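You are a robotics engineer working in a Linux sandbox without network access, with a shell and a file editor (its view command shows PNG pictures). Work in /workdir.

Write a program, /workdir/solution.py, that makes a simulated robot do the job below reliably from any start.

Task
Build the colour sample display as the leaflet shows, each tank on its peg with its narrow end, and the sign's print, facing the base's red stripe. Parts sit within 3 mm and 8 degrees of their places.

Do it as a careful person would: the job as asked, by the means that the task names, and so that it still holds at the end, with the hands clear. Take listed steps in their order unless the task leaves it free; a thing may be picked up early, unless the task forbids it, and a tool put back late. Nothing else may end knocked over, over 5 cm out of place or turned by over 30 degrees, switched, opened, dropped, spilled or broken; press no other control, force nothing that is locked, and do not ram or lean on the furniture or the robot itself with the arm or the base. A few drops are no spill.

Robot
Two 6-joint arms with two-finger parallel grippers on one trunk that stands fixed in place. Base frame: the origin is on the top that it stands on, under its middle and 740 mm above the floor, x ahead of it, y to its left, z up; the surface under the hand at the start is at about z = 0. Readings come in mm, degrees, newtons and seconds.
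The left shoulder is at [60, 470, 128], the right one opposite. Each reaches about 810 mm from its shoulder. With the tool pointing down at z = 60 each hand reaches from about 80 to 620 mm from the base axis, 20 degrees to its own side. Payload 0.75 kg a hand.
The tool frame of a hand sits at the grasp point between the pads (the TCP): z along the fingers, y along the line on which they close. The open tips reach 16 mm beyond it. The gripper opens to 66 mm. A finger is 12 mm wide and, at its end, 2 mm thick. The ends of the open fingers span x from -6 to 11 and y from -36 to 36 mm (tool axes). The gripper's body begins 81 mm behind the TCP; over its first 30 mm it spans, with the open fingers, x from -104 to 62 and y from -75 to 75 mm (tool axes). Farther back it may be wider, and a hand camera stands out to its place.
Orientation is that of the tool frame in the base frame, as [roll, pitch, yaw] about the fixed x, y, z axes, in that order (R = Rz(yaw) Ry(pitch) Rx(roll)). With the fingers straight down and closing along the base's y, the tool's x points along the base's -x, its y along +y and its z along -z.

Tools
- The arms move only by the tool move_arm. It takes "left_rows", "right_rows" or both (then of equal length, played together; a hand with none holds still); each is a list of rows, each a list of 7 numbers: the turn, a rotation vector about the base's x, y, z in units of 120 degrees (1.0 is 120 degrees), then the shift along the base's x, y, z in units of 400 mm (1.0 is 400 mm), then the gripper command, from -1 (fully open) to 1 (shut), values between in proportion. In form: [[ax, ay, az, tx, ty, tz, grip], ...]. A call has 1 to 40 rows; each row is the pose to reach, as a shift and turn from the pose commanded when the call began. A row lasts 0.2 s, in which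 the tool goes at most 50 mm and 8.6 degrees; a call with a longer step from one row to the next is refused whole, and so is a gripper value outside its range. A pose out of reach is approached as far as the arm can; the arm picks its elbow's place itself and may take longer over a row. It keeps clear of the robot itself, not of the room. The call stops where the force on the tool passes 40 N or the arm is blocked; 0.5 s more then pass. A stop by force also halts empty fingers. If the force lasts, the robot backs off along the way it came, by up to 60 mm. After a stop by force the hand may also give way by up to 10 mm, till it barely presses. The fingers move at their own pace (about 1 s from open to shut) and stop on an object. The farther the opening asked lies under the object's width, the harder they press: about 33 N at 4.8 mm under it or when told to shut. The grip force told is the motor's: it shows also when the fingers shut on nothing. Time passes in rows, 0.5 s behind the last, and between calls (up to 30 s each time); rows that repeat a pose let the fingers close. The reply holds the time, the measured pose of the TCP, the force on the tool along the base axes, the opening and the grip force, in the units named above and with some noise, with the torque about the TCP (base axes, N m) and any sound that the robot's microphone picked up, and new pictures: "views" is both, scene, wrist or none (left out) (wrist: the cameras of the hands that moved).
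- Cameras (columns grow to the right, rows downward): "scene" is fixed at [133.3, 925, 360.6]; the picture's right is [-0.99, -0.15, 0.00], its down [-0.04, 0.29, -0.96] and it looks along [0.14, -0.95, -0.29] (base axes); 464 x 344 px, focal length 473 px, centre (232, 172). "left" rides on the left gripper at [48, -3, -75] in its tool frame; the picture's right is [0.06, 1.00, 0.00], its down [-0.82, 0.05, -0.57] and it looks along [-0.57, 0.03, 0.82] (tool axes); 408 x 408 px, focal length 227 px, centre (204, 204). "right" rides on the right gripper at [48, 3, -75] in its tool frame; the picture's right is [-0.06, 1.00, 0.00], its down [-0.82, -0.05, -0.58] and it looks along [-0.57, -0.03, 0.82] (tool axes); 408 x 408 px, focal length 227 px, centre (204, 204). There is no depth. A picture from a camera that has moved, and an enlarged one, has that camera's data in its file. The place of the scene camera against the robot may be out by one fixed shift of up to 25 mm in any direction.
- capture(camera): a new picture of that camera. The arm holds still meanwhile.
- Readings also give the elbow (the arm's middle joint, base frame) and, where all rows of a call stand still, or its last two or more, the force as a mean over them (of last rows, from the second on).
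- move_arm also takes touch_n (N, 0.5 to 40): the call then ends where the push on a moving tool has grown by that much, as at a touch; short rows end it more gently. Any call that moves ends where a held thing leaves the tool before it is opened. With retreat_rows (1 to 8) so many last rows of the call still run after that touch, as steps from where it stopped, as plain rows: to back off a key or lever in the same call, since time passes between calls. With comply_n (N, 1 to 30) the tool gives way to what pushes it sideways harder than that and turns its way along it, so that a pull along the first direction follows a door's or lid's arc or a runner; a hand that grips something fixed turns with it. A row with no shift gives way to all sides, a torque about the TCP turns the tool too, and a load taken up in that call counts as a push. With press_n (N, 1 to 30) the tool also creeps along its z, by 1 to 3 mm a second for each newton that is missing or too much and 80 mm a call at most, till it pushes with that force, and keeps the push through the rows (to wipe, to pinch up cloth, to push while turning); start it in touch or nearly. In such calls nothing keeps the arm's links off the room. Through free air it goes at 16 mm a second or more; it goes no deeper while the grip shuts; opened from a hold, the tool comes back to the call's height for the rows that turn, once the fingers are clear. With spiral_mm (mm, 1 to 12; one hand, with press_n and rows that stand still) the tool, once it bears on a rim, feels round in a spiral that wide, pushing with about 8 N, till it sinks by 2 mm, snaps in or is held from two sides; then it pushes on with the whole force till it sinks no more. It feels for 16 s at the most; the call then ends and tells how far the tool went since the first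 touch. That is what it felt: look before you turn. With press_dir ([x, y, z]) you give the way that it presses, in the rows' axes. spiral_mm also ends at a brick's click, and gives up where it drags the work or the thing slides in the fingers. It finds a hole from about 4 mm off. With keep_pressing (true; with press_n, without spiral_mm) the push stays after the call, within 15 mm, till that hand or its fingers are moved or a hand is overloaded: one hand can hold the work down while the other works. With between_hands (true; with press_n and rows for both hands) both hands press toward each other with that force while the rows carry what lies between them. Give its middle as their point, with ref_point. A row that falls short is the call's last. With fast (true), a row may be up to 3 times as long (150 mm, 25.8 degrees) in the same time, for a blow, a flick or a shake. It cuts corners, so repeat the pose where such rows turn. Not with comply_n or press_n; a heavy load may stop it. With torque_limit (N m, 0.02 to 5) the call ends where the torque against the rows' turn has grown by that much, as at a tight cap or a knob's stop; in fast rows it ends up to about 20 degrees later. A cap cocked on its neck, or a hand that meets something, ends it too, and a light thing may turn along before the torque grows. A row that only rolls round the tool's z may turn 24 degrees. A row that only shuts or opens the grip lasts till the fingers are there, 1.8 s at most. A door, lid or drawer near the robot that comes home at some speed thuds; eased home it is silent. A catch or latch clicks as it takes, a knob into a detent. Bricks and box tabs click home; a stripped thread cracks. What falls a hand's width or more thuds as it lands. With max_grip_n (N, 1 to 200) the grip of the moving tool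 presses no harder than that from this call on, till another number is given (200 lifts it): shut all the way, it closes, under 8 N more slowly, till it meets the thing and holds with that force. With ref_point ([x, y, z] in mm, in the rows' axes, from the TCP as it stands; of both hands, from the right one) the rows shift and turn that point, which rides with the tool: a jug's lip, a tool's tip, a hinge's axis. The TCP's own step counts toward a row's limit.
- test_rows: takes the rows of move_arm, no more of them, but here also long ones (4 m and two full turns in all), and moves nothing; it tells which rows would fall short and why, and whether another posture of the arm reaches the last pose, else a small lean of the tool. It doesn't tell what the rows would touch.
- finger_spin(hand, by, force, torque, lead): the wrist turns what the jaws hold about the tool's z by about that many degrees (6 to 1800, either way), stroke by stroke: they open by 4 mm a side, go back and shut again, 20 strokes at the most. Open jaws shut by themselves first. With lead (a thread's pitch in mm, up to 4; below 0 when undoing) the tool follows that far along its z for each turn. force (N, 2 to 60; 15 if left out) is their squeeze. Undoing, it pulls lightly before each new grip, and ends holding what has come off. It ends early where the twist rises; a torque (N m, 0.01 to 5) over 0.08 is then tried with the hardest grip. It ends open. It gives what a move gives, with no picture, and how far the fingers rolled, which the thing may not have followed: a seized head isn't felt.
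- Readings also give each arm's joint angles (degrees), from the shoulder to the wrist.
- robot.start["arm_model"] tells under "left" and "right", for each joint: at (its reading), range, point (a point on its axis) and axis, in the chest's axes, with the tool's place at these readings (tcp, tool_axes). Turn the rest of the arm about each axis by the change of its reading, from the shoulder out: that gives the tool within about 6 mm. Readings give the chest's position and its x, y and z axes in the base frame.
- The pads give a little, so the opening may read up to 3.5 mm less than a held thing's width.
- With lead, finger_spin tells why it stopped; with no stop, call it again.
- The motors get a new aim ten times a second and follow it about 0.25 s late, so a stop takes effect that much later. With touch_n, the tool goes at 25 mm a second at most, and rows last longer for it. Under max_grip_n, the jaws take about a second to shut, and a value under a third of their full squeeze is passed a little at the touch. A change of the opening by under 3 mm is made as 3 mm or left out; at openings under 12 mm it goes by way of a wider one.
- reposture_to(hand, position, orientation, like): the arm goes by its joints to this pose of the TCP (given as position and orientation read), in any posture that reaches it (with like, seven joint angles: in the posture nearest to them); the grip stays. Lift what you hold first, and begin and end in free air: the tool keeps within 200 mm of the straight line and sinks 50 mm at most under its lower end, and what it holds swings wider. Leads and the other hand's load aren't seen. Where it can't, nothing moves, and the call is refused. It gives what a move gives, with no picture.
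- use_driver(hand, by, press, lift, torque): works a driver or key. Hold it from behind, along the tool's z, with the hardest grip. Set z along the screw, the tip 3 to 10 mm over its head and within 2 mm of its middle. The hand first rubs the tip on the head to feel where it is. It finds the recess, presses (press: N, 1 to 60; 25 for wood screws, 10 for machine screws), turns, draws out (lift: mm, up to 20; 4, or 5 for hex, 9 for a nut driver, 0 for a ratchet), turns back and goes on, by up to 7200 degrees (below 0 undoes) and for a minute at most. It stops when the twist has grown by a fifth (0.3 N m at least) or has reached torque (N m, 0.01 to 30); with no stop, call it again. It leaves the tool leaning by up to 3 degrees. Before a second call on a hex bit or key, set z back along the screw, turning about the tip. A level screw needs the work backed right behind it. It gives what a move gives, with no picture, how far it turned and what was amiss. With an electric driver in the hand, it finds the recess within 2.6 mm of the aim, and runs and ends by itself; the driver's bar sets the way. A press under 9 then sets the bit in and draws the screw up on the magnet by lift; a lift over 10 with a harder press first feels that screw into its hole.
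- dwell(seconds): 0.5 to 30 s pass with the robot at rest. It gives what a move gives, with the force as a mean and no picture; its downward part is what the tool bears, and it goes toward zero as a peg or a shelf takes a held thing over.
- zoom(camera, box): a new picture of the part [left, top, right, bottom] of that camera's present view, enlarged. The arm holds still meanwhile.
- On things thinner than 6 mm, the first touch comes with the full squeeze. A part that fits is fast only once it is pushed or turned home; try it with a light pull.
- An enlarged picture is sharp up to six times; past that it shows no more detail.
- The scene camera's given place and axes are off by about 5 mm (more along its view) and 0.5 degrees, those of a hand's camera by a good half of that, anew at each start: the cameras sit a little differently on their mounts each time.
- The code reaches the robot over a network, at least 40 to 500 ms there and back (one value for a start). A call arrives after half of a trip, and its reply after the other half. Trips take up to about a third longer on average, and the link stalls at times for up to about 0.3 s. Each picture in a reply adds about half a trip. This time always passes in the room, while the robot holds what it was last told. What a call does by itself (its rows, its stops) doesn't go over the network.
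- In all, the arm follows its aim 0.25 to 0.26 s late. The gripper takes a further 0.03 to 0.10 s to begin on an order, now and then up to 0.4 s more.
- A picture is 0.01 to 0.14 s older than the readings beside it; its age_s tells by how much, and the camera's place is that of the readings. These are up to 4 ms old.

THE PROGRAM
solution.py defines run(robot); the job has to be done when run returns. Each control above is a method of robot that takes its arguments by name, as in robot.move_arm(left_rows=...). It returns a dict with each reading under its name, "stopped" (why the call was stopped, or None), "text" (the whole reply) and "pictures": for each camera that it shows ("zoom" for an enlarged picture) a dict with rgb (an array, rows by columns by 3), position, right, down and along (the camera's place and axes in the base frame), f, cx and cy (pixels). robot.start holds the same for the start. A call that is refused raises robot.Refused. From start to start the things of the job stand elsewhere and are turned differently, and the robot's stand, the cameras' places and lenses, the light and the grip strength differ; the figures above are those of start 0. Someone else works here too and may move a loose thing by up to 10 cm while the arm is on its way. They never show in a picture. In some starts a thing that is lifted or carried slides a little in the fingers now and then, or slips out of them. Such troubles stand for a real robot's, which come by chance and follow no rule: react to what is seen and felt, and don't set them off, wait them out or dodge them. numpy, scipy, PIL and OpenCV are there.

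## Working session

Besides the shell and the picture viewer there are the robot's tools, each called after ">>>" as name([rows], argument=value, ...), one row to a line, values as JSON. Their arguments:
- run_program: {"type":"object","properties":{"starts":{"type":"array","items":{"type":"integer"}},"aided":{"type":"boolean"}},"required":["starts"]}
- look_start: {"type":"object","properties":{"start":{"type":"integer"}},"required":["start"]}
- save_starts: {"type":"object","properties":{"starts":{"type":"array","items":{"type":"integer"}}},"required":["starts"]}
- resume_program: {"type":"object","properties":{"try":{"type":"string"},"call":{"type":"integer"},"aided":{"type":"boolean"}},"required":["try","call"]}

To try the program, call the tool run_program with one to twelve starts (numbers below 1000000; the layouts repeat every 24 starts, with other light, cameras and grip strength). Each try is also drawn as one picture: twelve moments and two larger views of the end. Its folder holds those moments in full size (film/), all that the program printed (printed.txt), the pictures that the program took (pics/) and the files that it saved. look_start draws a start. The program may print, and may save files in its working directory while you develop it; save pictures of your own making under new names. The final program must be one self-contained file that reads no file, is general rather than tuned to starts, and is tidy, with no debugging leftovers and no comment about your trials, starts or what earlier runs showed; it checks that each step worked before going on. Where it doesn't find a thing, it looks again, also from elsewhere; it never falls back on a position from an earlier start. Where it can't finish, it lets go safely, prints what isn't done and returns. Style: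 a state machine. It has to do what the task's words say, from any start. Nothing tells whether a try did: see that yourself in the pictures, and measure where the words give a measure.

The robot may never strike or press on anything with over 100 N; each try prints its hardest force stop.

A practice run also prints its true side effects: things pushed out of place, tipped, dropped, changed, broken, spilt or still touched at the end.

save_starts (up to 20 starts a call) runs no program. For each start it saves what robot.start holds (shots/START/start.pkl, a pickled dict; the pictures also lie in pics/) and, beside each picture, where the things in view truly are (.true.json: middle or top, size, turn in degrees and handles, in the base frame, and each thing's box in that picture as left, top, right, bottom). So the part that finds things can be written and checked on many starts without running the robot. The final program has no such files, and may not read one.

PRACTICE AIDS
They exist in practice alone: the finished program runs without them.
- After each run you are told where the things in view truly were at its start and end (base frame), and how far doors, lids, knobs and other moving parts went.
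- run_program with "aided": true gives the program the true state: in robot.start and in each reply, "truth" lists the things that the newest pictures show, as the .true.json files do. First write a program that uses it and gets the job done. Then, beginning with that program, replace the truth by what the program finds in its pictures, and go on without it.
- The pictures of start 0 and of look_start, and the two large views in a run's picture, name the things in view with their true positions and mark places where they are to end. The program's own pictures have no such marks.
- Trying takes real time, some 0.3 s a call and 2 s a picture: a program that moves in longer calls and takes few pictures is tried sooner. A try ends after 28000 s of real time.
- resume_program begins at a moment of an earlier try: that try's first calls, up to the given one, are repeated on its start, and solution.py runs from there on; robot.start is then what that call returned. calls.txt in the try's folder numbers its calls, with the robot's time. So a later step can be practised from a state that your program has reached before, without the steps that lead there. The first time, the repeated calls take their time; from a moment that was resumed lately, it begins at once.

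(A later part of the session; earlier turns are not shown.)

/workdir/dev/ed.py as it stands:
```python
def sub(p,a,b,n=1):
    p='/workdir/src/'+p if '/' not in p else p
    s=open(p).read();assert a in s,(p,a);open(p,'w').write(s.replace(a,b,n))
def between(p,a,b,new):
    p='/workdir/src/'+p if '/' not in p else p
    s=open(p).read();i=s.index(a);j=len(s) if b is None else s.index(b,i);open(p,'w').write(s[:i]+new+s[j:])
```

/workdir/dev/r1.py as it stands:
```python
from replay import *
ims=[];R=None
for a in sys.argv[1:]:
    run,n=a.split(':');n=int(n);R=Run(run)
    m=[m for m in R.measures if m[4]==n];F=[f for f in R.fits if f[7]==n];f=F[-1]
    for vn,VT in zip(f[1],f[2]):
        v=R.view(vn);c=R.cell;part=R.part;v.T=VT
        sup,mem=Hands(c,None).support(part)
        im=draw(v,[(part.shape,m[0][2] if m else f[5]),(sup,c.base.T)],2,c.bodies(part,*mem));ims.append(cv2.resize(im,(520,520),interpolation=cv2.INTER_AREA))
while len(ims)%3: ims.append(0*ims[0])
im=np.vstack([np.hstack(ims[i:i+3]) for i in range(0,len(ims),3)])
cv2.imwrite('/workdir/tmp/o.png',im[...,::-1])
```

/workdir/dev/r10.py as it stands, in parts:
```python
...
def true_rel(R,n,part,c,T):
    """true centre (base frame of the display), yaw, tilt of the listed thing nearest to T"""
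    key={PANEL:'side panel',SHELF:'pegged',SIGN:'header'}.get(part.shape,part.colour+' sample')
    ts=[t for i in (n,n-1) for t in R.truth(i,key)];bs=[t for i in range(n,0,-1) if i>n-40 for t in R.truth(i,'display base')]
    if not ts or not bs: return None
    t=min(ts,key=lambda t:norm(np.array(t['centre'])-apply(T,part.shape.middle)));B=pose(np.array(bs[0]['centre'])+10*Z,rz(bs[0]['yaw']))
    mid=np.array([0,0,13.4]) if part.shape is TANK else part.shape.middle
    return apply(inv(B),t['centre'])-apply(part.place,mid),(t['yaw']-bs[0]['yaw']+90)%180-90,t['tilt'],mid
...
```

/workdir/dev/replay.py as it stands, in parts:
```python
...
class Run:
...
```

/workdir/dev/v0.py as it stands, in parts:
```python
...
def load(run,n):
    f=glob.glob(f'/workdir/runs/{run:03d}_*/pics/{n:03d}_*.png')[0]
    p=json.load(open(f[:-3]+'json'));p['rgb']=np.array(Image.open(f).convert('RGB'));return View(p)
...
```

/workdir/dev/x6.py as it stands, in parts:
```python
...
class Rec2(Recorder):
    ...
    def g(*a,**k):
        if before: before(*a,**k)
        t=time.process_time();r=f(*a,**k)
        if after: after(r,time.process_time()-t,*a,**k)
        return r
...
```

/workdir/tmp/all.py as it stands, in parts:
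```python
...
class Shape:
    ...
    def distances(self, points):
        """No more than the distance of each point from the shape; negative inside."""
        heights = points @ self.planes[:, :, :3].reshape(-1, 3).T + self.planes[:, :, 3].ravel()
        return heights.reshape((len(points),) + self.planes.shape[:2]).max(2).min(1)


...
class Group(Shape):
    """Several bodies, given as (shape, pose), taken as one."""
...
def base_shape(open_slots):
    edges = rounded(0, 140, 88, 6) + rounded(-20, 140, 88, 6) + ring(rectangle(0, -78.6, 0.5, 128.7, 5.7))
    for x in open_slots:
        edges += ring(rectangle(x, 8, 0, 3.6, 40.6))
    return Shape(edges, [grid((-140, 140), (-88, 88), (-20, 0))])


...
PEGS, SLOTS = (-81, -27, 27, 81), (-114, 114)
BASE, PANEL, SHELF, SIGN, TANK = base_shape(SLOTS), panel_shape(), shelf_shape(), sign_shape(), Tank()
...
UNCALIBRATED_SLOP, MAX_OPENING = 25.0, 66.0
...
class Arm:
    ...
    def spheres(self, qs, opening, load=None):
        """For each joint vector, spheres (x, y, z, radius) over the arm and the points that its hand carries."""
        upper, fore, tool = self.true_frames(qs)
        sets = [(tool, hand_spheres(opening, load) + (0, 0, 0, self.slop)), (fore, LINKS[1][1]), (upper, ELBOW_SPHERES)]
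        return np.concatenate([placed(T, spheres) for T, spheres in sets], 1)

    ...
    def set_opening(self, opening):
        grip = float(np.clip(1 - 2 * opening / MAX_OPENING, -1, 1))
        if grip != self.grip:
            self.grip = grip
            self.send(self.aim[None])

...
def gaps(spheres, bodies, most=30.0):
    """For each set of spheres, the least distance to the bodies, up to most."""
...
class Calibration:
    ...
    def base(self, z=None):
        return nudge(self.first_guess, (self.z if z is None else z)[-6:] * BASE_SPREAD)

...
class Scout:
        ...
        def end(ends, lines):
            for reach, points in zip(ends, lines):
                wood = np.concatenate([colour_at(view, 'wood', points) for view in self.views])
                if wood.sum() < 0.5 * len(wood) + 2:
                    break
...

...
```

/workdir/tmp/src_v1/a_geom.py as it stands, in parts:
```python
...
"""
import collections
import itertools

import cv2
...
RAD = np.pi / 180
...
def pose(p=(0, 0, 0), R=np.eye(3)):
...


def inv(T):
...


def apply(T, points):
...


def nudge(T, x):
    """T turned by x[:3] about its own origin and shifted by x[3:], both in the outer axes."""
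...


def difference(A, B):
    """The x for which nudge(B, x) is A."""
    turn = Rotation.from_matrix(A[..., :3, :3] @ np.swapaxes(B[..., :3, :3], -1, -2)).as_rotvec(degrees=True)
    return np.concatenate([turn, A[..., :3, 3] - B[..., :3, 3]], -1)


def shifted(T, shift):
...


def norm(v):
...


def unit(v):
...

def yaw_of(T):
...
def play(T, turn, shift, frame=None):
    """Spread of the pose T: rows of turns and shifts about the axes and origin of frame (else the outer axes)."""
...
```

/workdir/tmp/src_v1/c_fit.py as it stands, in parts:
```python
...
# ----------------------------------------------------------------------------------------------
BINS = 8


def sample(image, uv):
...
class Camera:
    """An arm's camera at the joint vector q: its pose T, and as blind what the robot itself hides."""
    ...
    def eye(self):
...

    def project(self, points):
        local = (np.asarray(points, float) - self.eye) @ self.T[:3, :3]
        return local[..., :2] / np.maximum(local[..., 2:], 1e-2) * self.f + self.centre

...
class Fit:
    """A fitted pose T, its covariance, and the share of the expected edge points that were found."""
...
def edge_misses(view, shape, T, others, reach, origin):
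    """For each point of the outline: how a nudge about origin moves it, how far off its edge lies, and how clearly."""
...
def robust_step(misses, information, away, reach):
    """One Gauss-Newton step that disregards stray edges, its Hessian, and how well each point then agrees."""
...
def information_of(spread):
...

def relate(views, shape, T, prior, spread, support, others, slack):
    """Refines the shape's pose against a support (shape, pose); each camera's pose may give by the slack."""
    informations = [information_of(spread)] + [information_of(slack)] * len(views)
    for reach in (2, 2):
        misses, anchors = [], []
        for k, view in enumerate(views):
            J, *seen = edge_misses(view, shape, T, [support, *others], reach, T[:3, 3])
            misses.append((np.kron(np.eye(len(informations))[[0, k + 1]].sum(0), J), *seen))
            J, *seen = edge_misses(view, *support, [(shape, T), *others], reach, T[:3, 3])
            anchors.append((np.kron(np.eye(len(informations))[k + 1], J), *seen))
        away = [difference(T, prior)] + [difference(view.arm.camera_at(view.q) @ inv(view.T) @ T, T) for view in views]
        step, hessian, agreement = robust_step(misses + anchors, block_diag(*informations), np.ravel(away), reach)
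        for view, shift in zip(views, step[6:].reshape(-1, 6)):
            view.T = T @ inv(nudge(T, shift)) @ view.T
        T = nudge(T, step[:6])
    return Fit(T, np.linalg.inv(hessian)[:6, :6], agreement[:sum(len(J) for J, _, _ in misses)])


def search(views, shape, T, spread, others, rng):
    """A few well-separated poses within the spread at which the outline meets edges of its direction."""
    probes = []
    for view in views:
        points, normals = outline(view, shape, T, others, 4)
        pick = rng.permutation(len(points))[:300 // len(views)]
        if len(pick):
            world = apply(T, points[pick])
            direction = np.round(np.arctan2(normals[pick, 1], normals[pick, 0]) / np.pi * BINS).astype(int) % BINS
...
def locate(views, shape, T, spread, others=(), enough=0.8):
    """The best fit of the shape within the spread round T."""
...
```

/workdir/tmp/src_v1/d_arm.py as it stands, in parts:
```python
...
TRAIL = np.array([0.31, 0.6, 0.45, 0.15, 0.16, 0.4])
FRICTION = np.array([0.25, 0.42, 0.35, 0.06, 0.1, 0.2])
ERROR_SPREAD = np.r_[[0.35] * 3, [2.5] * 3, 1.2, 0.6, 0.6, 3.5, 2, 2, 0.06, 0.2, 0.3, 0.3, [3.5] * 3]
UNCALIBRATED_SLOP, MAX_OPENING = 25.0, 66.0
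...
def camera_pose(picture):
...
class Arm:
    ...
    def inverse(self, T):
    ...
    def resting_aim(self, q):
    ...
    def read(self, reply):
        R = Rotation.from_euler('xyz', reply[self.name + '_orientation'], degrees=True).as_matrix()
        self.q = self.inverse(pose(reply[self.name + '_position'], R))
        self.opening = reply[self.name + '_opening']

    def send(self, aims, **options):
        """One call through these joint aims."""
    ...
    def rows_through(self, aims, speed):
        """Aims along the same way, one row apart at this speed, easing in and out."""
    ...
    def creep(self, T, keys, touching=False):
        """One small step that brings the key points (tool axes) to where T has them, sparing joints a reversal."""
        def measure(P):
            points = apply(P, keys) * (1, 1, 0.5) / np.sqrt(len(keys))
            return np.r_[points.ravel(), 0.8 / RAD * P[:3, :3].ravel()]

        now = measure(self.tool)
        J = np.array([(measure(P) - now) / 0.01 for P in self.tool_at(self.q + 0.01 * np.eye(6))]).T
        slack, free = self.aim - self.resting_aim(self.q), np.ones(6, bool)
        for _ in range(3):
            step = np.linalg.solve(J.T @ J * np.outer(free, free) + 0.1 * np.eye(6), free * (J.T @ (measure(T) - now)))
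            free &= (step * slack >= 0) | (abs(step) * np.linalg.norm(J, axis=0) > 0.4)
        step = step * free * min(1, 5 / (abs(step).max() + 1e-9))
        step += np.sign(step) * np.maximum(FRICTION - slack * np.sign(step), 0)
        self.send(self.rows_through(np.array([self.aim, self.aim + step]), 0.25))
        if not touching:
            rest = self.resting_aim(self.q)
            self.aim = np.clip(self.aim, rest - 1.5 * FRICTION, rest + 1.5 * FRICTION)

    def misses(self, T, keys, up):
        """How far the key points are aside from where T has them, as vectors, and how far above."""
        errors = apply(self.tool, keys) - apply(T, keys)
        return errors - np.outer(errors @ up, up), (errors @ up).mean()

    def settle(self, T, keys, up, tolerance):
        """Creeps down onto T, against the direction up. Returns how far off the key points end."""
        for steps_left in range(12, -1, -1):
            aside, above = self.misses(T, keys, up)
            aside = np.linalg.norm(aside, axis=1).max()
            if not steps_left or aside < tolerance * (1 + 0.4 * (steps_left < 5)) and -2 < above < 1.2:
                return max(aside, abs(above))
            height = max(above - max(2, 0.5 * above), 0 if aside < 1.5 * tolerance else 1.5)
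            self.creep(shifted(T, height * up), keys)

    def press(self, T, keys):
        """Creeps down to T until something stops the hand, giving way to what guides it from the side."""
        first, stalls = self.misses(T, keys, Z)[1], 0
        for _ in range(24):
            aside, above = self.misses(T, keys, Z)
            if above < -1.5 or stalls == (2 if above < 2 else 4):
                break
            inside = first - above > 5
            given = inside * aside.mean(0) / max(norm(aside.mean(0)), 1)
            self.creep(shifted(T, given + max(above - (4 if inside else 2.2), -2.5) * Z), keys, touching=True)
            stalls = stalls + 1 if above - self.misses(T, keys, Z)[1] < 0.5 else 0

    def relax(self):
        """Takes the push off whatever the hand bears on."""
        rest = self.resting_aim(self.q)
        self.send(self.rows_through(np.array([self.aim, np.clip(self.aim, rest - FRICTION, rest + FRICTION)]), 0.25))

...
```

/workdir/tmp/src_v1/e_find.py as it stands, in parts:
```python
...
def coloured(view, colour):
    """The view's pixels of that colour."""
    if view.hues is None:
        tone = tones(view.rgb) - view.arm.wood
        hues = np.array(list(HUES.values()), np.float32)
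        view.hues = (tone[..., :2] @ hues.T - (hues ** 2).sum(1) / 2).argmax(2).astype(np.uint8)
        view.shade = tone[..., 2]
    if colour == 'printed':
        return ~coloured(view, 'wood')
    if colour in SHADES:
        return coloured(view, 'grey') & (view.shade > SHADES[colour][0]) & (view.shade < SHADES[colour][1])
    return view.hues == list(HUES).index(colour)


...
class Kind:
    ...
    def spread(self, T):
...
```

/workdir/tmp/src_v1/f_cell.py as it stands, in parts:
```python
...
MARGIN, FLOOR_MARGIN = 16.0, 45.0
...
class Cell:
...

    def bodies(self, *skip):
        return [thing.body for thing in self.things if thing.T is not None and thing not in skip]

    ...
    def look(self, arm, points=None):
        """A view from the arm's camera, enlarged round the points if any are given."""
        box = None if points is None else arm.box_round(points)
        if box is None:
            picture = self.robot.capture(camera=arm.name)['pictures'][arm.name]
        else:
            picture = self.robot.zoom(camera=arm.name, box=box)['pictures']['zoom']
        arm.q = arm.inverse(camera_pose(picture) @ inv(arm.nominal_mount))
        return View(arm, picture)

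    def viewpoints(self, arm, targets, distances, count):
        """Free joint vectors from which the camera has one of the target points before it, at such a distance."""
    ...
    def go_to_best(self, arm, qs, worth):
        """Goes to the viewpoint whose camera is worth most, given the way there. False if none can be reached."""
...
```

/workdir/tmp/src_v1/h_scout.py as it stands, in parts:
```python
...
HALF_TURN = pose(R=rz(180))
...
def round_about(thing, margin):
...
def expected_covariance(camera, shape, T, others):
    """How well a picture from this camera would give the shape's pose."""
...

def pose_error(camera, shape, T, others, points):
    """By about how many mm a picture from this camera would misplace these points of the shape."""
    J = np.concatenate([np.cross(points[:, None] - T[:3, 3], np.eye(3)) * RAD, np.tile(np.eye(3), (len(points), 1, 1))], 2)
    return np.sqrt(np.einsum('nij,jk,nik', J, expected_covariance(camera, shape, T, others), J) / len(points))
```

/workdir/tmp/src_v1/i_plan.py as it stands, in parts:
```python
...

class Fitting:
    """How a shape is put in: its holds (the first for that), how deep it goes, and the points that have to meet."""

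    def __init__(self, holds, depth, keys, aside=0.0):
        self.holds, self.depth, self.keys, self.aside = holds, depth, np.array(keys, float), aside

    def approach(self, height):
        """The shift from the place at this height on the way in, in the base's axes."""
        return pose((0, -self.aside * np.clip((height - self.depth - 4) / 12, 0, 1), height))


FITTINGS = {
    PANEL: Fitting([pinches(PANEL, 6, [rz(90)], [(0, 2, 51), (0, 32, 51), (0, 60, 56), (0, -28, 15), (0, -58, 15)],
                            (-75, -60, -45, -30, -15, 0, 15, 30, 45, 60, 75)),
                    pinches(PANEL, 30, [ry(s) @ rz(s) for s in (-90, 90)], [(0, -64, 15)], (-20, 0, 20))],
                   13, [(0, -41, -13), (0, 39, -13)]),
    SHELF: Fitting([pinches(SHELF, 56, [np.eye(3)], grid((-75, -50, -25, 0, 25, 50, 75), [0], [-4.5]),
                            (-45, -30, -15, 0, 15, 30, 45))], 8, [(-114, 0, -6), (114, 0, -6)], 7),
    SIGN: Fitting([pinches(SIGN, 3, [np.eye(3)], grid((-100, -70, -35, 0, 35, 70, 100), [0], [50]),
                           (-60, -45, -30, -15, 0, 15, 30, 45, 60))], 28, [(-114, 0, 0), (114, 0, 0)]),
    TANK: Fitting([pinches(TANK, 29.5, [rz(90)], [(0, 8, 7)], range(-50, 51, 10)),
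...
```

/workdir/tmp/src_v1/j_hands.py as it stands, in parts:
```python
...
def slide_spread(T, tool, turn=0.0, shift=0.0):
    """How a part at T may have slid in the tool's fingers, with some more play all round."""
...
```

```bash
cd /workdir; cat > dev/e1.py <<'E'
from ed import *
sub('f_cell.py',"        arm.q = arm.inverse(camera_pose(picture) @ inv(arm.nominal_mount))\n","")
sub('d_arm.py',"FRICTION = np.array([0.25, 0.42, 0.35, 0.06, 0.1, 0.2])\n","FRICTION = np.array([0.25, 0.58, 0.33, 0.05, 0.08, 0.18])\nMOST_SLACK = np.array([0.6, 2.2, 1.2, 0.7, 0.5, 0.5])\nTOUCH_FORCE, PRESS_FORCE = 2.0, 7.0\n")
sub('d_arm.py',"""        self.opening = reply[self.name + '_opening']
""","""        self.opening, self.force = reply[self.name + '_opening'], np.array(reply[self.name + '_wrist_force'])
""")
between('d_arm.py',"        self.send(self.rows_through(np.array([self.aim, self.aim + step]), 0.25))","    def misses(self, T, keys, up)","""        if touching:
            step = np.clip(slack + step, -MOST_SLACK, MOST_SLACK) - slack
        self.send(self.rows_through(np.array([self.aim, self.aim + step]), 0.25))
        if not touching:
            rest = self.resting_aim(self.q)
            self.aim = np.clip(self.aim, rest - 1.5 * FRICTION, rest + 1.5 * FRICTION)

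""")
between('d_arm.py',"    def settle(self","    def relax(self)",'''    def settle(self, T, keys, up, tolerance):
        """Creeps down onto T, against the direction up, or until it is borne. Returns how far off the keys end."""
        free = max(self.force @ up, 3)
        for steps_left in range(9, -1, -1):
            aside, above = self.misses(T, keys, up)
            aside = np.linalg.norm(aside, axis=1).max()
            there = aside < tolerance * (1 + 0.4 * (steps_left < 5)) and -2.5 < above < 1.5
            if there or not steps_left or self.force @ up > free + PRESS_FORCE:
                return max(aside, abs(above))
            height = max(above - max(2, 0.55 * above), 0 if aside < 1.5 * tolerance else 1.2)
            self.creep(shifted(T, height * up), keys)

    def press(self, T, keys):
        """Creeps down to T until something bears the hand, giving way to what guides it from the side."""
        first, free, stalls = self.misses(T, keys, Z)[1], np.clip(self.force[2], 3, 7), 0
        for _ in range(16):
            aside, above = self.misses(T, keys, Z)
            if above < -1.5 or stalls == 2 or self.force[2] > free + PRESS_FORCE:
                break
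            inside = first - above > 5
            given = inside * aside.mean(0) / max(norm(aside.mean(0)), 1)
            self.creep(shifted(T, given + max(above - (3.5 if inside else 2.2), -2.5) * Z), keys, touching=True)
            borne = above - self.misses(T, keys, Z)[1] < 0.6 and self.force[2] > free + TOUCH_FORCE
            stalls = stalls + 1 if borne else 0

''')
between('c_fit.py',"def relate(views","def search(views",'''def relate(sightings, spreads, x, origin, reaches):
    """Refines several small motions x about origin at once, each tied to nought by its spread.

    A sighting is (view, shape, pose, what may hide it, the sign with which each motion shifts it in that view).
    Returns the motions, their covariance, and for each sighting how well its points agree.
    """
    information = POINTS_ALIKE * block_diag(*map(information_of, spreads))
    for reach in reaches:
        misses = []
        for view, shape, T, others, signs in sightings:
            J, *seen = edge_misses(view, shape, motion(signs @ x, origin) @ T, others, reach, origin)
            misses.append((np.kron(signs, J), *seen))
        step, hessian, agreement = robust_step(misses, information, x.ravel(), reach)
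        x = x + step.reshape(x.shape)
    ends = np.cumsum([len(J) for J, _, _ in misses])
    return x, POINTS_ALIKE * np.linalg.inv(hessian), np.split(agreement, ends[:-1])


''')
sub('c_fit.py',"BINS = 8\n","BINS = 8\nPOINTS_ALIKE = 6  # so many neighbours along an edge share their error\n")
sub('a_geom.py',"def difference(A, B):",'''def motion(x, origin):
    """The motion that turns by x[:3] about origin and shifts by x[3:]."""
    return nudge(pose(origin), x) @ pose(-origin)


def difference(A, B):''')
sub('e_find.py',"view.hues = (tone[..., :2] @ hues.T","view.hues = (np.clip(tone[..., :2], -0.85, 0.9).clip([-1, -0.75]) @ hues.T")
sub('e_find.py',"np.clip(tone[..., :2], -0.85, 0.9).clip([-1, -0.75])","np.clip(tone[..., :2], (-0.9, -0.75), 0.9)")
E
python3 -c "
import sys;sys.path.insert(0,'dev');exec(open('dev/e1.py').read())"; cat dev/fake.py; grep -h "measure" runs/014_start3/trace.txt | head -30
```

```text
"""kinematic stand-in robot for offline checks"""
from lib import *
class Fake:
    class Refused(Exception): pass
    def __init__(s,start=0):
        s.start=pickle.load(open(f'/workdir/shots/{start}/start.pkl','rb'));s.r={k:v for k,v in s.start.items()};s.calls=0;s.rows=0
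        s.arms={n:Arm(s,n) for n in('left','right')};s.cmd={n:a.forward(a.aim) for n,a in s.arms.items()}
    def move_arm(s,**k):
        s.calls+=1
        for n,a in s.arms.items():
            if n+'_rows' in k:
                rows=np.array(k[n+'_rows']);s.rows+=len(rows);assert len(rows)<=40
                Ts=[s.cmd[n]]+[nudge(s.cmd[n],r[:6]*([120]*3+[400]*3)) for r in rows]
                for A,B in zip(Ts,Ts[1:]): d=difference(A,B);assert norm(d[:3])<8.6 and norm(d[3:])<50,d
                s.cmd[n]=Ts[-1];q=a.inverse(Ts[-1]);a.q=q+SAG*a.loads(q);T=a.forward(a.q)
                s.r[n+'_position']=T[:3,3];s.r[n+'_orientation']=Rotation.from_matrix(T[:3,:3]).as_euler('xyz',degrees=True);s.r[n+'_opening']=33*(1-rows[-1][6])
        return dict(s.r,stopped=None)
    def capture(s,camera):
        a=s.arms[camera];T=a.forward(a.q)@a.nominal_mount
        return {'pictures':{camera:dict(s.start['pictures'][camera],position=T[:3,3],right=T[:3,0],down=T[:3,1],along=T[:3,2])}}
    def note(s,*a): pass
def mkview(c,p,name,opening=66,other_q=None,other_opening=66):
    a=c.left if name=='left' else c.right
    a.q=a.inverse(camT(p)@inv(a.nominal_mount));a.opening=opening
    if other_q is not None: a.other.q,a.other.opening=other_q,other_opening
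    return View(a,p)
def truth(L,which=0):
    """every thing listed in the log (first sighting of each)"""
    out={}
    for n,k,r in L:
        tr=r.get('truth') or []
        for t in (tr['things'] if isinstance(tr,dict) else tr):
            key=t['name']+str(np.round(np.array(t['centre'])/8))
            out.setdefault(key,t)
    return list(out.values())
def views_of(L,c):
    V=[];p=None
    for n,k,r in L:
        if n in('capture','zoom'): p=list(r['pictures'].values())[0];tr=r.get('truth')
        if n=='note' and k[0]=='view':
            v=mkview(c,p,k[1],k[3],k[4],k[5]);v.truth=tr;v.file=p['file'];V.append(v)
    return V
[88 241s]   measure anchor 0.93/60 1.7 anchor 0.83/116 0.8 q 0.86/278 d [ 1.   0.1  0.  -0.6  1.7 -1.9] rel [ 1.  -0.5 -0.2  0.2  1.2 60.1] 0.4s
[91 244s]   measure anchor 0.94/64 1.4 anchor 0.82/98 0.7 q 0.78/257 d [ 0.6  0.3 -0.1  0.3  1.7  0.3] rel [ 1.  -0.1 -0.1  0.6  1.2 27.1] 1.4s
[102 257s]   measure anchor 0.94/68 2.1 anchor 0.87/65 0.7 q 0.85/223 d [ 0.1  0.4 -0.1 -0.7  1.  -0.3] rel [-0.1  0.2  0.1 -0.1 -0.7  0.1] 0.4s
[107 262s]   measure anchor 0.96/124 2.4 anchor 0.89/81 0.7 q 0.71/280 d [ 0.   0.2 -0.1 -0.4 -0.6  0.3] rel [ 0.   0.2 -0.1 -0.4 -0.6  0.3] 0.5s
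[128 305s]   measure anchor 0.96/195 3.1 anchor 0.76/196 0.8 q 0.71/308 d [ 0.2 -0.4 -0.3  0.   3.2 -2.5] rel [-0.3 -0.4 -0.5 -0.8  1.7 59.3] 1.5s
[131 309s]   measure anchor 0.96/103 2.8 anchor 0.73/201 0.8 q 0.78/377 d [ 0.6  0.2 -0.1  1.5 -0.3  0.9] rel [ 0.9  0.2 -0.   0.6  0.6 28.7] 1.3s
[145 325s]   measure anchor 0.94/69 1.7 anchor 0.79/187 0.6 q 0.72/239 d [ 0.2  1.1 -0.2 -0.4  1.3 -0.9] rel [-0.2  0.8 -0.3  0.2 -0.9  0.2] 1.9s
[150 332s]   measure anchor 0.97/279 1.7 anchor 0.79/198 0.6 q 0.78/398 d [ 0.1  0.  -0.3  0.4 -0.8  0.5] rel [ 0.1  0.  -0.3  0.4 -0.8  0.5] 0.6s
[170 372s]   measure anchor 0.82/52 1.0 anchor 0.84/210 1.5 q 0.86/573 d [-0.   0.  -0.4 -0.6  1.2 -1. ] rel [ 0.6  0.1 -0.4 -0.1 -5.2 55. ] 0.7s
[173 374s]   measure anchor 0.72/30 1.2 anchor 0.85/252 1.0 q 0.87/561 d [ 0.  -0.2  0.   1.   1.3 -0.1] rel [-0.1  0.   0.1  0.5 -7.5 22.6] 0.6s
[185 388s]   measure anchor 0.93/179 2.0 anchor 0.82/294 1.2 q 0.88/548 d [ 0.5  0.2  0.1  0.2  0.7 -0.5] rel [ 0.2 -0.   0.1 -0.4  0.3  0.1] 0.6s
[190 393s]   measure anchor 0.94/322 1.4 anchor 0.79/329 1.2 q 0.85/565 d [-0.2 -0.1  0.   0.2 -0.   0.8] rel [-0.2 -0.1  0.   0.2 -0.   0.8] 0.7s
[206 432s]   measure anchor 0.89/117 1.2 anchor 0.82/278 0.9 q 0.86/375 d [-0.  -0.1 -0.1  0.6  0.2 -6.7] rel [-0.3  0.1  0.  -0.3 -7.6 53.4] 1.3s
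[209 436s]   measure anchor 0.91/225 1.0 anchor 0.84/281 1.0 q 0.84/445 d [ 0.1 -0.1  0.1  0.6 -0.9  0.1] rel [ 0.  -0.2  0.3 -0.2 -7.8 24.2] 0.8s
[221 450s]   measure anchor 0.91/194 0.7 anchor 0.74/191 1.6 q 0.79/437 d [-0.4  0.6  0.   0.2 -0.9  0.3] rel [-0.3  0.2  0.2  1.2  0.3  0.7] 0.7s
[226 455s]   measure anchor 0.92/285 1.1 anchor 0.87/233 0.6 q 0.86/532 d [ 0.2 -0.   0.1  0.3  0.4  0.8] rel [ 0.2 -0.   0.1  0.4  0.4  0.8] 0.8s
[241 490s]   measure anchor 0.79/318 2.2 q 0.80/99 d [-9.6 -0.2  1.   0.7 -2.4  0.4] rel [-9.4  0.6  0.9  0.7 -2.6 60.3] 0.3s
[243 492s]   measure anchor 0.88/317 1.7 q 0.74/71 d [-0.  -0.4  0.3  0.1  0.7 -1.1] rel [-0.4 -0.3  0.2  1.5 -0.4 23.4] 0.3s
[253 503s]   measure anchor 0.79/239 2.1 q 0.83/51 d [-0.6  0.3 -0.9  0.4 -2.1  1.7] rel [-0.4  0.1 -0.8 -0.8 -0.2 -0.5] 0.3s
[257 508s]   measure anchor 0.84/357 2.1 q 0.86/71 d [-2.6  0.8 -1.1 -0.3  0.5 -2.3] rel [-2.5  1.  -1.1 -0.3  0.5 -2.3] 0.3s
[274 540s]   measure anchor 0.74/267 2.8 q 0.82/75 d [-1.9 -0.7  1.9  1.3  1.  -1.7] rel [-2.2 -0.4  2.2  0.6  0.2 58.6] 0.3s
[276 542s]   measure anchor 0.76/235 2.4 q 0.75/59 d [ 0.2 -0.2  0.3 -0.2 -0.2 -0.2] rel [-0.  -0.   0.4  0.3  0.8 22.2] 0.3s
[287 554s]   measure anchor 0.75/207 2.6 q 0.86/69 d [-7.3  0.4 -0.9  0.1 -5.2  2.8] rel [-7.   0.8 -1.1  0.3 -4.5  9.4] 0.6s
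[290 558s]   measure anchor 0.82/264 2.4 q 0.76/57 d [ 0.1 -0.2  0.1 -0.3  2.4 -1.9] rel [-0.2 -0.1  0.2  0.2  1.6 19.6] 0.3s
[302 571s]   measure anchor 0.79/201 2.0 q 0.80/38 d [-1.4 -0.1  0.1 -0.1  0.7  0.7] rel [-0.9 -0.1 -0.2  0.5  3.3 -1. ] 0.3s
[305 575s]   measure anchor 0.88/281 2.5 q 0.76/56 d [-0.3 -0.3  0.4  0.1 -1.7  0.4] rel [-0.7 -0.1  0.5  0.2 -3.6 23.7] 0.3s
[318 590s]   measure anchor 0.78/198 2.8 q 0.77/35 d [-0.9  0.3 -0.7  0.1  0.8 -0.4] rel [-0.5  0.2 -0.9  0.1  3.3 -0.9] 0.3s
[321 593s]   measure anchor 0.88/279 2.7 q 0.74/55 d [ 0.6 -0.4  0.6 -0.  -1.9  0.3] rel [-0.1 -0.   0.6 -1.6 -2.9 22. ] 0.2s
[336 611s]   measure anchor 0.77/212 2.3 q 0.72/53 d [ 0.6 -0.3  0.1 -0.1 -0.4  0.2] rel [ 0.7 -0.5  0.2  0.   0.6  7.1] 0.3s
[340 616s]   measure anchor 0.86/333 2.3 q 0.79/60 d [ 0.3 -0.2 -1.2 -0.1 -1.7  0.2] rel [ 0.5 -0.5 -0.9 -0.9 -1.9 61.2] 0.3s
```

```bash
cd /workdir; git mv 2>/dev/null; mv src/k_builder.py src/l_builder.py; mv src/j_hands.py src/k_hands.py
cat > src/j_gauge.py <<'E'


# ----------------------------------------------------------------------------------------------
# Gauging a part against the display. Turns and shifts are given as (degrees, mm).
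# ----------------------------------------------------------------------------------------------
PLAY = {BASE: (0, 0), PANEL: ((0.15, 1, 0.5), (0.5, 0.5, 0.2)), SHELF: ((0.5, 0.1, 0.25), (0.6, 0.6, 0.2))}
DRIFT, CAMERA_PLAY = ((0.02, 0.02, 0.2), (0.7, 0.7, 0.05)), (0.2, 1.0)


class DisplayMoved(Setback):
    """The display does not show where it stood."""


class Gauging:
    """The part's fit and its place as one camera sees them, and how far the part's key points are from theirs."""

    def __init__(self, part, fit, place):
        keys = FITTINGS[part.shape].keys
        self.fit, self.T, self.place = fit, fit.T, place
        self.offsets = apply(inv(place) @ fit.T, keys) - keys
        self.height, self.aside = self.offsets[:, 2].max(), np.linalg.norm(self.offsets[:, :2], axis=1).max()
        self.turn = norm(difference(fit.T, place)[:3])


class Gauge:
    def __init__(self, cell):
        self.cell = cell

    def frame(self, part):
        """The base, panels and shelves that stand round the part: the things, and their bodies."""
        cell = self.cell
        things = [thing for thing in cell.panels + cell.shelves if thing.seated and thing is not part]
        slots = [x for x in SLOTS if all(thing.place[0, 3] != x for thing in things)]
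        return [cell.base] + things, [(base_shape(slots), cell.base.T)] + [thing.body for thing in things]

    def post_observer(self, arm, part, place, worker):
        """Takes a free arm to where its camera best shows the part at its place. False if there is no such spot."""
        def worth(camera):
            way = unit(camera.eye - keys.mean(0))
            errors = [pose_error(camera, shape, T, others + [(part.shape, above)] + frame, keys, across)
                      for shape, T in [(part.shape, above)] + bearers]
            beside_own = norm(np.cross(way, unit(own.eye - keys.mean(0)))) if part.shape is TANK else 1
            return np.clip(2 * way[2], 0.05, 1) ** 3 * beside_own / (0.3 + norm(errors)) ** 2

        cell, fitting = self.cell, FITTINGS[part.shape]
        things, frame = self.frame(part)
        above, others, own = shifted(place, (fitting.depth + 10) * Z), cell.bodies(part, *things), Camera(arm.other, worker[-1])
        keys, across = apply(above, fitting.keys), np.diag(fitting.weights) @ place[:3, :3].T
        bearers = [frame[k] for k in set(nearest_bodies(apply(place, fitting.keys), frame))]
        arm.set_opening(MAX_OPENING)
        qs = cell.viewpoints(arm, keys.mean(0)[None], (230, 430), 120)
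        for q in worker if len(qs) else []:
            qs = qs[gaps(arm.spheres(qs, MAX_OPENING), arm.other.bodies(q), 60.0) > 2 * MARGIN]
        return cell.go_to_best(arm, qs[:60], worth)

    def look(self, part, arms):
        """These arms' views of the part and of what stands round it."""
        cell, (shape, T) = self.cell, part.body
        nearby = np.vstack([apply(P, body.skin) for body, P in self.frame(part)[1]])
        nearby = nearby[np.linalg.norm(nearby - apply(T, shape.middle), axis=1) < (110 if shape is TANK else 220)]
        return [cell.look(arm, np.vstack([round_about(part, 8), nearby])) for arm in arms]

    def gauge(self, part, place, views, spread):
        """Fits the part and the display together, and follows the display if it has shifted a little.

        What may be off: the part by its spread, the display, each piece of it, and each camera. A part that is held
        goes with the first view's camera.
        """
        def pieces(part_pose):
            return [(view, *body, [(shape, part_pose), *frame[:k], *frame[k + 1:], *others], drift + plays[k] - camera)
                    for view, camera in zip(views, cameras) for k, body in enumerate(frame)]

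        cell, (shape, T) = self.cell, part.body
        (things, frame), base, centre = self.frame(part), cell.base.T, T[:3, 3]
        others, origin = cell.bodies(part, *things), pose(centre)
        spreads = ([spread, play(origin, *DRIFT, base)] + [play(origin, *PLAY[thing.shape], thing.T) for thing in things]
                   + [play(origin, *CAMERA_PLAY, view.T) for view in views])
        (own, drift), plays, cameras = np.split(np.eye(len(spreads)), [2, 2 + len(things)])
        carrier = drift if part.holder is None else cameras[0]

        x, whole = np.zeros((len(spreads), 6)), Group([(body, inv(base) @ P) for body, P in frame])
        for view, camera in zip(views, cameras):
            fit = locate([view], whole, base, play(base, 0.3, 1.8, origin), [(shape, T)] + others, 0.7)
            if fit.quality < 0.4 and fit.score < -30:
                raise DisplayMoved('the display is not where it was')
            x -= np.outer(camera, difference(fit.T @ inv(base) @ origin, origin))
        x = relate(pieces(T), spreads, x, centre, (3, 2))[0]

        carried = motion(carrier @ x, centre) @ T
        fit = locate_widely([view.moved(motion(camera @ x, centre)) for view, camera in zip(views, cameras)],
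                            shape, carried, spread, frame + others)
        x[0] = difference(fit.T, carried)
        spreads[0] = spread * max(0.5, np.sqrt(x[0] @ information_of(spread) @ x[0]) / 2)
        sightings = [(view, shape, T, frame + others, own + carrier - camera) for view, camera in zip(views, cameras)]
        x, covariance, agreements = relate(sightings + pieces(fit.T), spreads, x, centre, (3, 2, 2))

        keys = apply(place, FITTINGS[shape].keys)
        ends = np.array([apply(motion((drift + plays[k] - cameras[0]) @ x, centre), key)
                         for key, k in zip(keys, nearest_bodies(keys, frame))])
        yaw = np.cross(unit(keys[1] - keys[0]), unit(ends[1] - ends[0]))[2] / RAD
        cell.move_display(motion(drift @ x, centre) @ base)
        fit = Fit(motion((own + carrier - cameras[0]) @ x, centre) @ T, covariance[:6, :6],
                  np.concatenate(agreements[:len(views)]))
        return Gauging(part, fit, motion(np.r_[yaw * Z, (ends - keys).mean(0)], keys.mean(0)) @ place)


def nearest_bodies(points, bodies):
    return np.argmin([shape.distances(apply(inv(T), points)) for shape, T in bodies], 0)


def locate_widely(views, shape, T, spread, others=()):
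    """The shape's fit within the spread, or beyond it if the fit there is clearly better."""
    fit = locate(views, shape, T, spread, others, 0.72)
    if fit.quality < 0.62:
        wider = locate(views, shape, T, 2.5 * spread, others, 0.72)
        if wider.quality > fit.quality + 0.08:
            return wider
    return fit
E
cat > dev/e1.py <<'E'
from ed import *
sub('a_geom.py',"import collections\n","import collections\nimport copy\n")
sub('c_fit.py',"""    def project(self, points):
""","""    def moved(self, M):
        camera = copy.copy(self)
        camera.T = M @ self.T
        return camera

    def project(self, points):
""")
sub('f_cell.py',"""    def bodies(self, *skip):
""","""    def move_display(self, T):
        self.base.T = T
        for part in self.parts:
            if part.seated:
                part.T = T @ part.place

    def bodies(self, *skip):
""")
between('h_scout.py',"def pose_error(",None,'''def pose_error(camera, shape, T, others, points, axes=np.eye(3)):
    """By about how many mm along the axes a picture from this camera would misplace the points, as parts of the shape."""
    J = np.concatenate([np.cross(points[:, None] - T[:3, 3], axes) * RAD, np.tile(axes, (len(points), 1, 1))], 2)
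    return np.sqrt(np.einsum('nij,jk,nik', J, expected_covariance(camera, shape, T, others), J) / len(points))
''')
between('i_plan.py',"class Fitting:","    def approach",'''class Fitting:
    """How a shape is put in: its holds (the first for that), how deep it goes, and the points that have to meet."""

    def __init__(self, holds, depth, keys, weights=(1, 1, 0.3), aside=0.0):
        self.holds, self.depth, self.keys = holds, depth, np.array(keys, float)
        self.weights, self.aside = weights, aside

''')
sub('i_plan.py',"[(-114, 0, -6), (114, 0, -6)], 7)","[(-114, 0, -6), (114, 0, -6)], aside=7)")
sub('i_plan.py',"[(-114, 0, 0), (114, 0, 0)]),","[(-114, 0, 0), (114, 0, 0)], (0.4, 1, 0.2)),")
E
python3 -c "
import sys;sys.path.insert(0,'dev');exec(open('dev/e1.py').read())"
cat > dev/g1.py <<'E'
"""re-gauges the measures of logged runs and compares with the truth"""
from replay import *
from r10 import true_rel
rows=[]
for run in sys.argv[1:]:
    R=Run(run);prev=None
    for m in R.measures:
        n=m[4];k=2 if n-1 in R.views and R.views[n-1][1]!=R.views[n][1] else 1
        V=[R.view(i) for i in range(n-k+1,n+1)];c=R.cell;part=c.things[m[1]];g=Gauge(c)
        place=c.base.T@part.place
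        if abs(yaw_of(inv(place)@part.body[1]))>90: place=place@HALF_TURN
        sp=slide_spread(part.body[1],part.holder.tool) if part.holder else play(place,2.5,(1.5,1.5,3))
        t=time.process_time();B=c.base.T
        try: G=g.gauge(part,place,V,sp)
        except Setback as e: print(run,n,e);continue
        tr=true_rel(R,n,part,c,G.T)
        if tr is None: continue
        e=[]
        for T,P in((G.T,G.place),(m[2],place)):
            e.append((apply(inv(P)@T,tr[3])-tr[3])*([-1,-1,1] if abs(yaw_of(inv(B)@P))>90 else 1)-tr[0])
        rows.append((run,n,part.name.split()[-1],part.holder is not None,*e,G.fit.quality,G.fit.found,tr[0],G.height,G.aside,G.turn,time.process_time()-t))
pickle.dump(rows,open('/workdir/tmp/g1_%s.pkl'%sys.argv[1],'wb'))
E
cat > dev/g2.py <<'E'
import pickle,glob,numpy as np
np.set_printoptions(precision=2,suppress=True,linewidth=200)
rows=[r for f in glob.glob('/workdir/tmp/g1_*.pkl') for r in pickle.load(open(f,'rb'))]
for nm in('panel','shelf','tank','sign'):
    for held in(True,False):
        S=[r for r in rows if r[2]==nm and r[3]==held];a=np.array([r[4] for r in S]);b=np.array([r[5] for r in S])
        if S: print(nm,held,len(S),'new',a.mean(0),a.std(0),'old',b.mean(0),b.std(0),'q',np.percentile([r[6] for r in S],[2,10,50]),'t %.1f'%np.mean([r[-1] for r in S]))
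for r in sorted(rows,key=lambda r:-abs(r[4]).max())[:14]: print(*r[:6],'%.2f %.0f'%r[6:8],r[8])
E
(cd dev; python3 g1.py 14_1 14_2 14_3 & python3 g1.py 14_4 14_6 14_7; wait; python3 g2.py)
```

```text
panel True 49 new [0.28 0.34 0.37] [0.73 0.75 0.48] old [ 0.36  1.09 -0.84] [0.9  2.31 3.43] q [0.72 0.77 0.85] t 0.9
panel False 12 new [ 0.17  0.15 -0.18] [0.48 0.66 0.19] old [0.31 0.09 0.02] [0.5  0.77 0.32] q [0.71 0.73 0.83] t 0.9
shelf True 69 new [ 0.05 -0.3   0.51] [0.8  0.5  0.47] old [ 0.04 -0.32  0.56] [0.91 0.52 0.61] q [0.8  0.82 0.88] t 1.6
shelf False 12 new [-0.04 -0.26  0.75] [0.47 0.49 0.27] old [-0.1  -0.3   0.89] [0.53 0.54 0.23] q [0.81 0.83 0.9 ] t 1.7
tank True 235 new [ 0.25  0.18 -0.46] [0.68 1.62 1.08] old [ 0.16  0.32 -0.44] [0.7  1.58 1.11] q [0.6  0.66 0.79] t 1.3
tank False 61 new [ 0.22 -0.14  0.2 ] [0.69 0.94 0.87] old [ 0.26 -0.02 -0.63] [0.67 1.2  2.49] q [0.59 0.65 0.8 ] t 1.4
sign True 151 new [-1.13  1.11 -1.64] [5.87 1.46 6.49] old [-1.28  1.46 -1.79] [6.23 1.56 6.88] q [0.67 0.74 0.84] t 2.2
sign False 5 new [-7.36 -0.15  6.25] [15.26  0.56 12.28] old [-7.77 -0.07  5.76] [14.67  0.48 12.55] q [0.59 0.66 0.81] t 2.6
14_6 1197 sign False [-37.86  -0.99  30.81] [-37.1   -0.64  30.87] 0.57 382 [ 38.42  -0.39 -29.  ]
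14_1 1448 sign True [  1.     0.44 -29.19] [  1.15   0.31 -29.15] 0.68 375 [-1.29 -0.14 24.  ]
14_1 1467 sign True [  0.43   1.35 -28.94] [  0.57   1.49 -28.84] 0.67 390 [ 0.41 -2.4  24.  ]
14_1 1494 sign True [  0.87   1.34 -28.89] [  0.59   1.33 -28.56] 0.67 388 [-1.57 -2.12 25.  ]
14_1 1518 sign True [ -0.21   1.24 -28.81] [ -0.18   1.46 -29.33] 0.68 390 [ 0.55 -1.41 23.  ]
14_1 1452 sign True [  1.6    0.64 -28.42] [  1.63   0.34 -27.72] 0.67 410 [-3.13  1.13 70.  ]
14_1 1471 sign True [  1.37   1.   -28.36] [  1.42   1.07 -27.98] 0.67 423 [-0.72 -3.25 70.  ]
14_1 1433 sign True [  1.32   1.46 -28.24] [  1.6    1.58 -28.54] 0.66 407 [-1.57 -2.12 69.  ]
14_1 1498 sign True [  1.6    1.47 -28.04] [  1.77   1.69 -28.14] 0.66 412 [-1.57 -2.12 69.  ]
14_6 1170 sign True [-26.55   0.17   0.98] [-25.4    1.28   0.9 ] 0.84 404 [27.43 -1.51 41.  ]
14_6 1166 sign True [-26.39   1.98   0.64] [-26.37   1.5    0.34] 0.81 391 [28.61 -2.3  28.  ]
14_6 1149 sign True [-24.1    1.75  -0.74] [-26.56   2.3    0.23] 0.82 364 [24.27 -6.2  41.  ]
14_6 1145 sign True [-21.96   2.03  -0.05] [-24.49   3.34  -1.35] 0.85 389 [23.89 -4.23 26.  ]
14_6 1130 sign True [-21.22   1.41  -0.52] [-22.32   2.62  -1.59] 0.85 369 [22.72 -3.44 43.  ]
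```

```bash
cd /workdir; grep -n "sign" -A400 runs/014_start6/trace.txt | grep -A400 "== pick sign" | cut -c1-190 | sed -n 1,42p; cd dev; python3 r1.py 14_6:1130 14_6:1170 14_1:1433
```

```text
310:[851 1151s] == pick sign
311:[855 1157s]  recognise sign True [349.1 306.2   4.9] y15.5 t1.1 d [-0.5  0.4  0.2  0.  -1.3  2. ] q [0.98] 0.0s
312-[859 1162s]   settle 3 steps, off 0.3
313-[860 1163s]   closed 1.9
314-[862 1165s]  plan ('1.0', 'left', 'D', 3, array([ 0. , -0. , 51.3]), 'lean 15', 'goal [258.2 -26.5  96. ]') 0.2s
315:[862 1165s] == seat sign
316-[865 1178s]   observer True 1.7s
317-[867 1178s]   measure anchor 0.85/112 1.2 anchor 0.91/124 2.6 q 0.79/382 d [ 2.   0.5 -0.3  0.3  3.2 -0.1] rel [-2.  -1.  -0.5  1.5 -3.4 62.1] 0.5s
318-[870 1179s]   measure anchor 0.92/47 0.8 anchor 0.74/112 0.7 q 0.77/405 d [-1.5 -0.2 -0.1 -1.3 -1.   1.7] rel [ 1.   0.3  0.1  0.5  1.9 43. ] 0.6s
319-[877 1187s]   settle 7 steps, off 0.7
320-[881 1191s]   press 4 steps [-0.2 -0.2  0. ] 29.2 push [ 1.6 -0.5 -7.2]
321-[883 1191s]   measure anchor 0.94/80 1.4 anchor 0.94/128 2.6 q 0.84/468 d [-1.1 -0.  -0.1 -0.2  1.4  0. ] rel [ 1.4  0.4 -0.1  0.6 -1.1 29.3] 1.3s
322-[887 1195s]   measure anchor 0.94/87 1.1 anchor 0.73/111 0.8 q 0.90/406 d [ 0.1  0.3  0.2 -1.1  0.9 -0.2] rel [-0.  -0.2  0.1 -0.3 -2.3 44.6] 0.6s
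323-[889 1198s]   settle 2 steps, off 0.3
324-[893 1202s]   press 4 steps [ 0.4 -0.2  0. ] 29.3 push [  0.5   1.7 -12. ]
325-[895 1202s]   measure anchor 0.93/88 1.1 anchor 0.77/102 0.9 q 0.90/453 d [ 0.1  0.2  0.1 -0.4  1.6 -1.4] rel [ 0.2  0.1  0.   0.4 -1.4 27.9] 0.4s
326-[899 1204s]   measure anchor 0.95/87 1.4 anchor 0.72/106 0.9 q 0.90/408 d [ 0.1  0.  -0.2 -1.1  1.   0.2] rel [ 0.2 -0.  -0.2  0.9 -1.6 45.8] 1.2s
327-[902 1209s]   settle 3 steps, off 1.0
328-[907 1214s]   press 5 steps [0.2 0.1 0. ] 28.4 push [  2.6   0.9 -14. ]
329-[909 1214s]   measure anchor 0.93/89 1.2 anchor 0.95/134 2.6 q 0.87/440 d [-0.4  0.4 -0.5 -1.3  2.8 -0.4] rel [ 0.7 -0.1 -0.3  1.7 -2.6 27.9] 0.4s
330-[913 1217s]   measure anchor 0.94/94 1.8 anchor 0.90/136 2.5 q 0.88/398 d [ 0.1 -0.   0.2 -0.1  1.3  1.3] rel [ 0.3  0.3  0.3 -1.3 -2.8 48.2] 0.4s
331-[916 1220s]   settle 3 steps, off 1.4
332-[926 1230s]   press 10 steps [ 1.2 -0.8  0. ] 15.2 push [ -7.6   0.9 -25.3]
333-[928 1230s]   measure anchor 0.91/53 1.7 anchor 0.70/89 1.9 q 0.90/462 d [ 1.7  7.4 -0.3 -4.7  1.5 -0.9] rel [ 0.1 -7.1 -0.   3.5  0.1 14.3] 0.9s
334-[929 1233s] !!! SETBACK the part does not go in openings [1.9, 65.7]
335-[930 1234s]  plan ('3.9', 'left', 'D', 3, array([ 3.5,  0.1, 50.7]), 'lean 23', 'goal [258.2 -26.5  96. ]') 0.2s
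336:[930 1234s] == seat sign
337-[932 1238s]   observer True 1.4s
338-[934 1238s]   measure anchor 0.94/142 1.5 anchor 0.72/117 0.7 q 0.85/370 d [ 0.2 -0.5  0.5 -0.7  0.3  0.8] rel [-0.5  0.5  0.5  0.1 -1.1 57.8] 0.4s
339-[937 1240s]   measure anchor 0.92/107 0.7 anchor 0.72/116 0.6 q 0.89/428 d [ 0.1  0.2 -0.  -1.9  1.9 -0.2] rel [-0.1 -0.2 -0.1  3.7  0.  41.1] 1.0s
340-[948 1252s]   settle 11 steps, off 0.9
341-[953 1257s]   press 5 steps [ 0.6 -0.1  0. ] 28.9 push [  0.6   0.5 -12.5]
342-[955 1257s]   measure anchor 0.92/105 1.1 anchor 0.85/140 2.6 q 0.80/409 d [-0.2  0.1 -0.1 -0.9  1.7 -0.2] rel [ 0.4 -0.1 -0.1  0.7 -1.5 28.7] 0.8s
343-[959 1260s]   measure anchor 0.94/109 1.1 anchor 0.71/118 0.8 q 0.89/408 d [ 0.1 -0.2  0.  -0.4  0.9 -0.1] rel [ 0.3  0.2  0.1 -0.1 -1.2 46.7] 0.7s
344-[961 1263s]   settle 2 steps, off 0.6
345-[966 1268s]   press 5 steps [-0.3 -0.3  0. ] 29.2 push [  0.9   1.4 -15. ]
346-[968 1268s]   measure anchor 0.91/102 1.1 anchor 0.87/148 3.0 q 0.85/471 d [ 1.5 -0.  -0.5 -0.6  4.1 -1.9] rel [-1.2  0.  -0.6  1.6 -3.5 27.3] 0.7s
347-[972 1271s]   measure anchor 0.94/104 1.0 anchor 0.71/120 0.9 q 0.87/444 d [ 0.4 -0.   0.3 -1.1  0.3  0.9] rel [-0.5 -0.1  0.   3.1  1.  44.1] 0.4s
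348-[975 1275s]   settle 3 steps, off 0.4
349-[990 1289s]   press 15 steps [ 1.2 -1.3  0. ] 15.1 push [ -9.2  -1.3 -25.4]
350-[992 1289s]   measure anchor 0.88/65 0.7 anchor 0.86/104 4.2 q 0.78/450 d [ 0.3  6.8 -1.1 -3.8  1.6  0.7] rel [ 1.4 -6.5 -0.8  2.6  0.2 15.7] 1.7s
351-[996 1294s]   measure anchor 0.90/118 0.6 anchor 0.71/120 1.0 q 0.83/388 d [-0.4  0.4  0.9 -1.6 -0.1  0. ] rel [ 0.8 -0.4  0.9  1.2 -0.2 43.2] 0.6s
```

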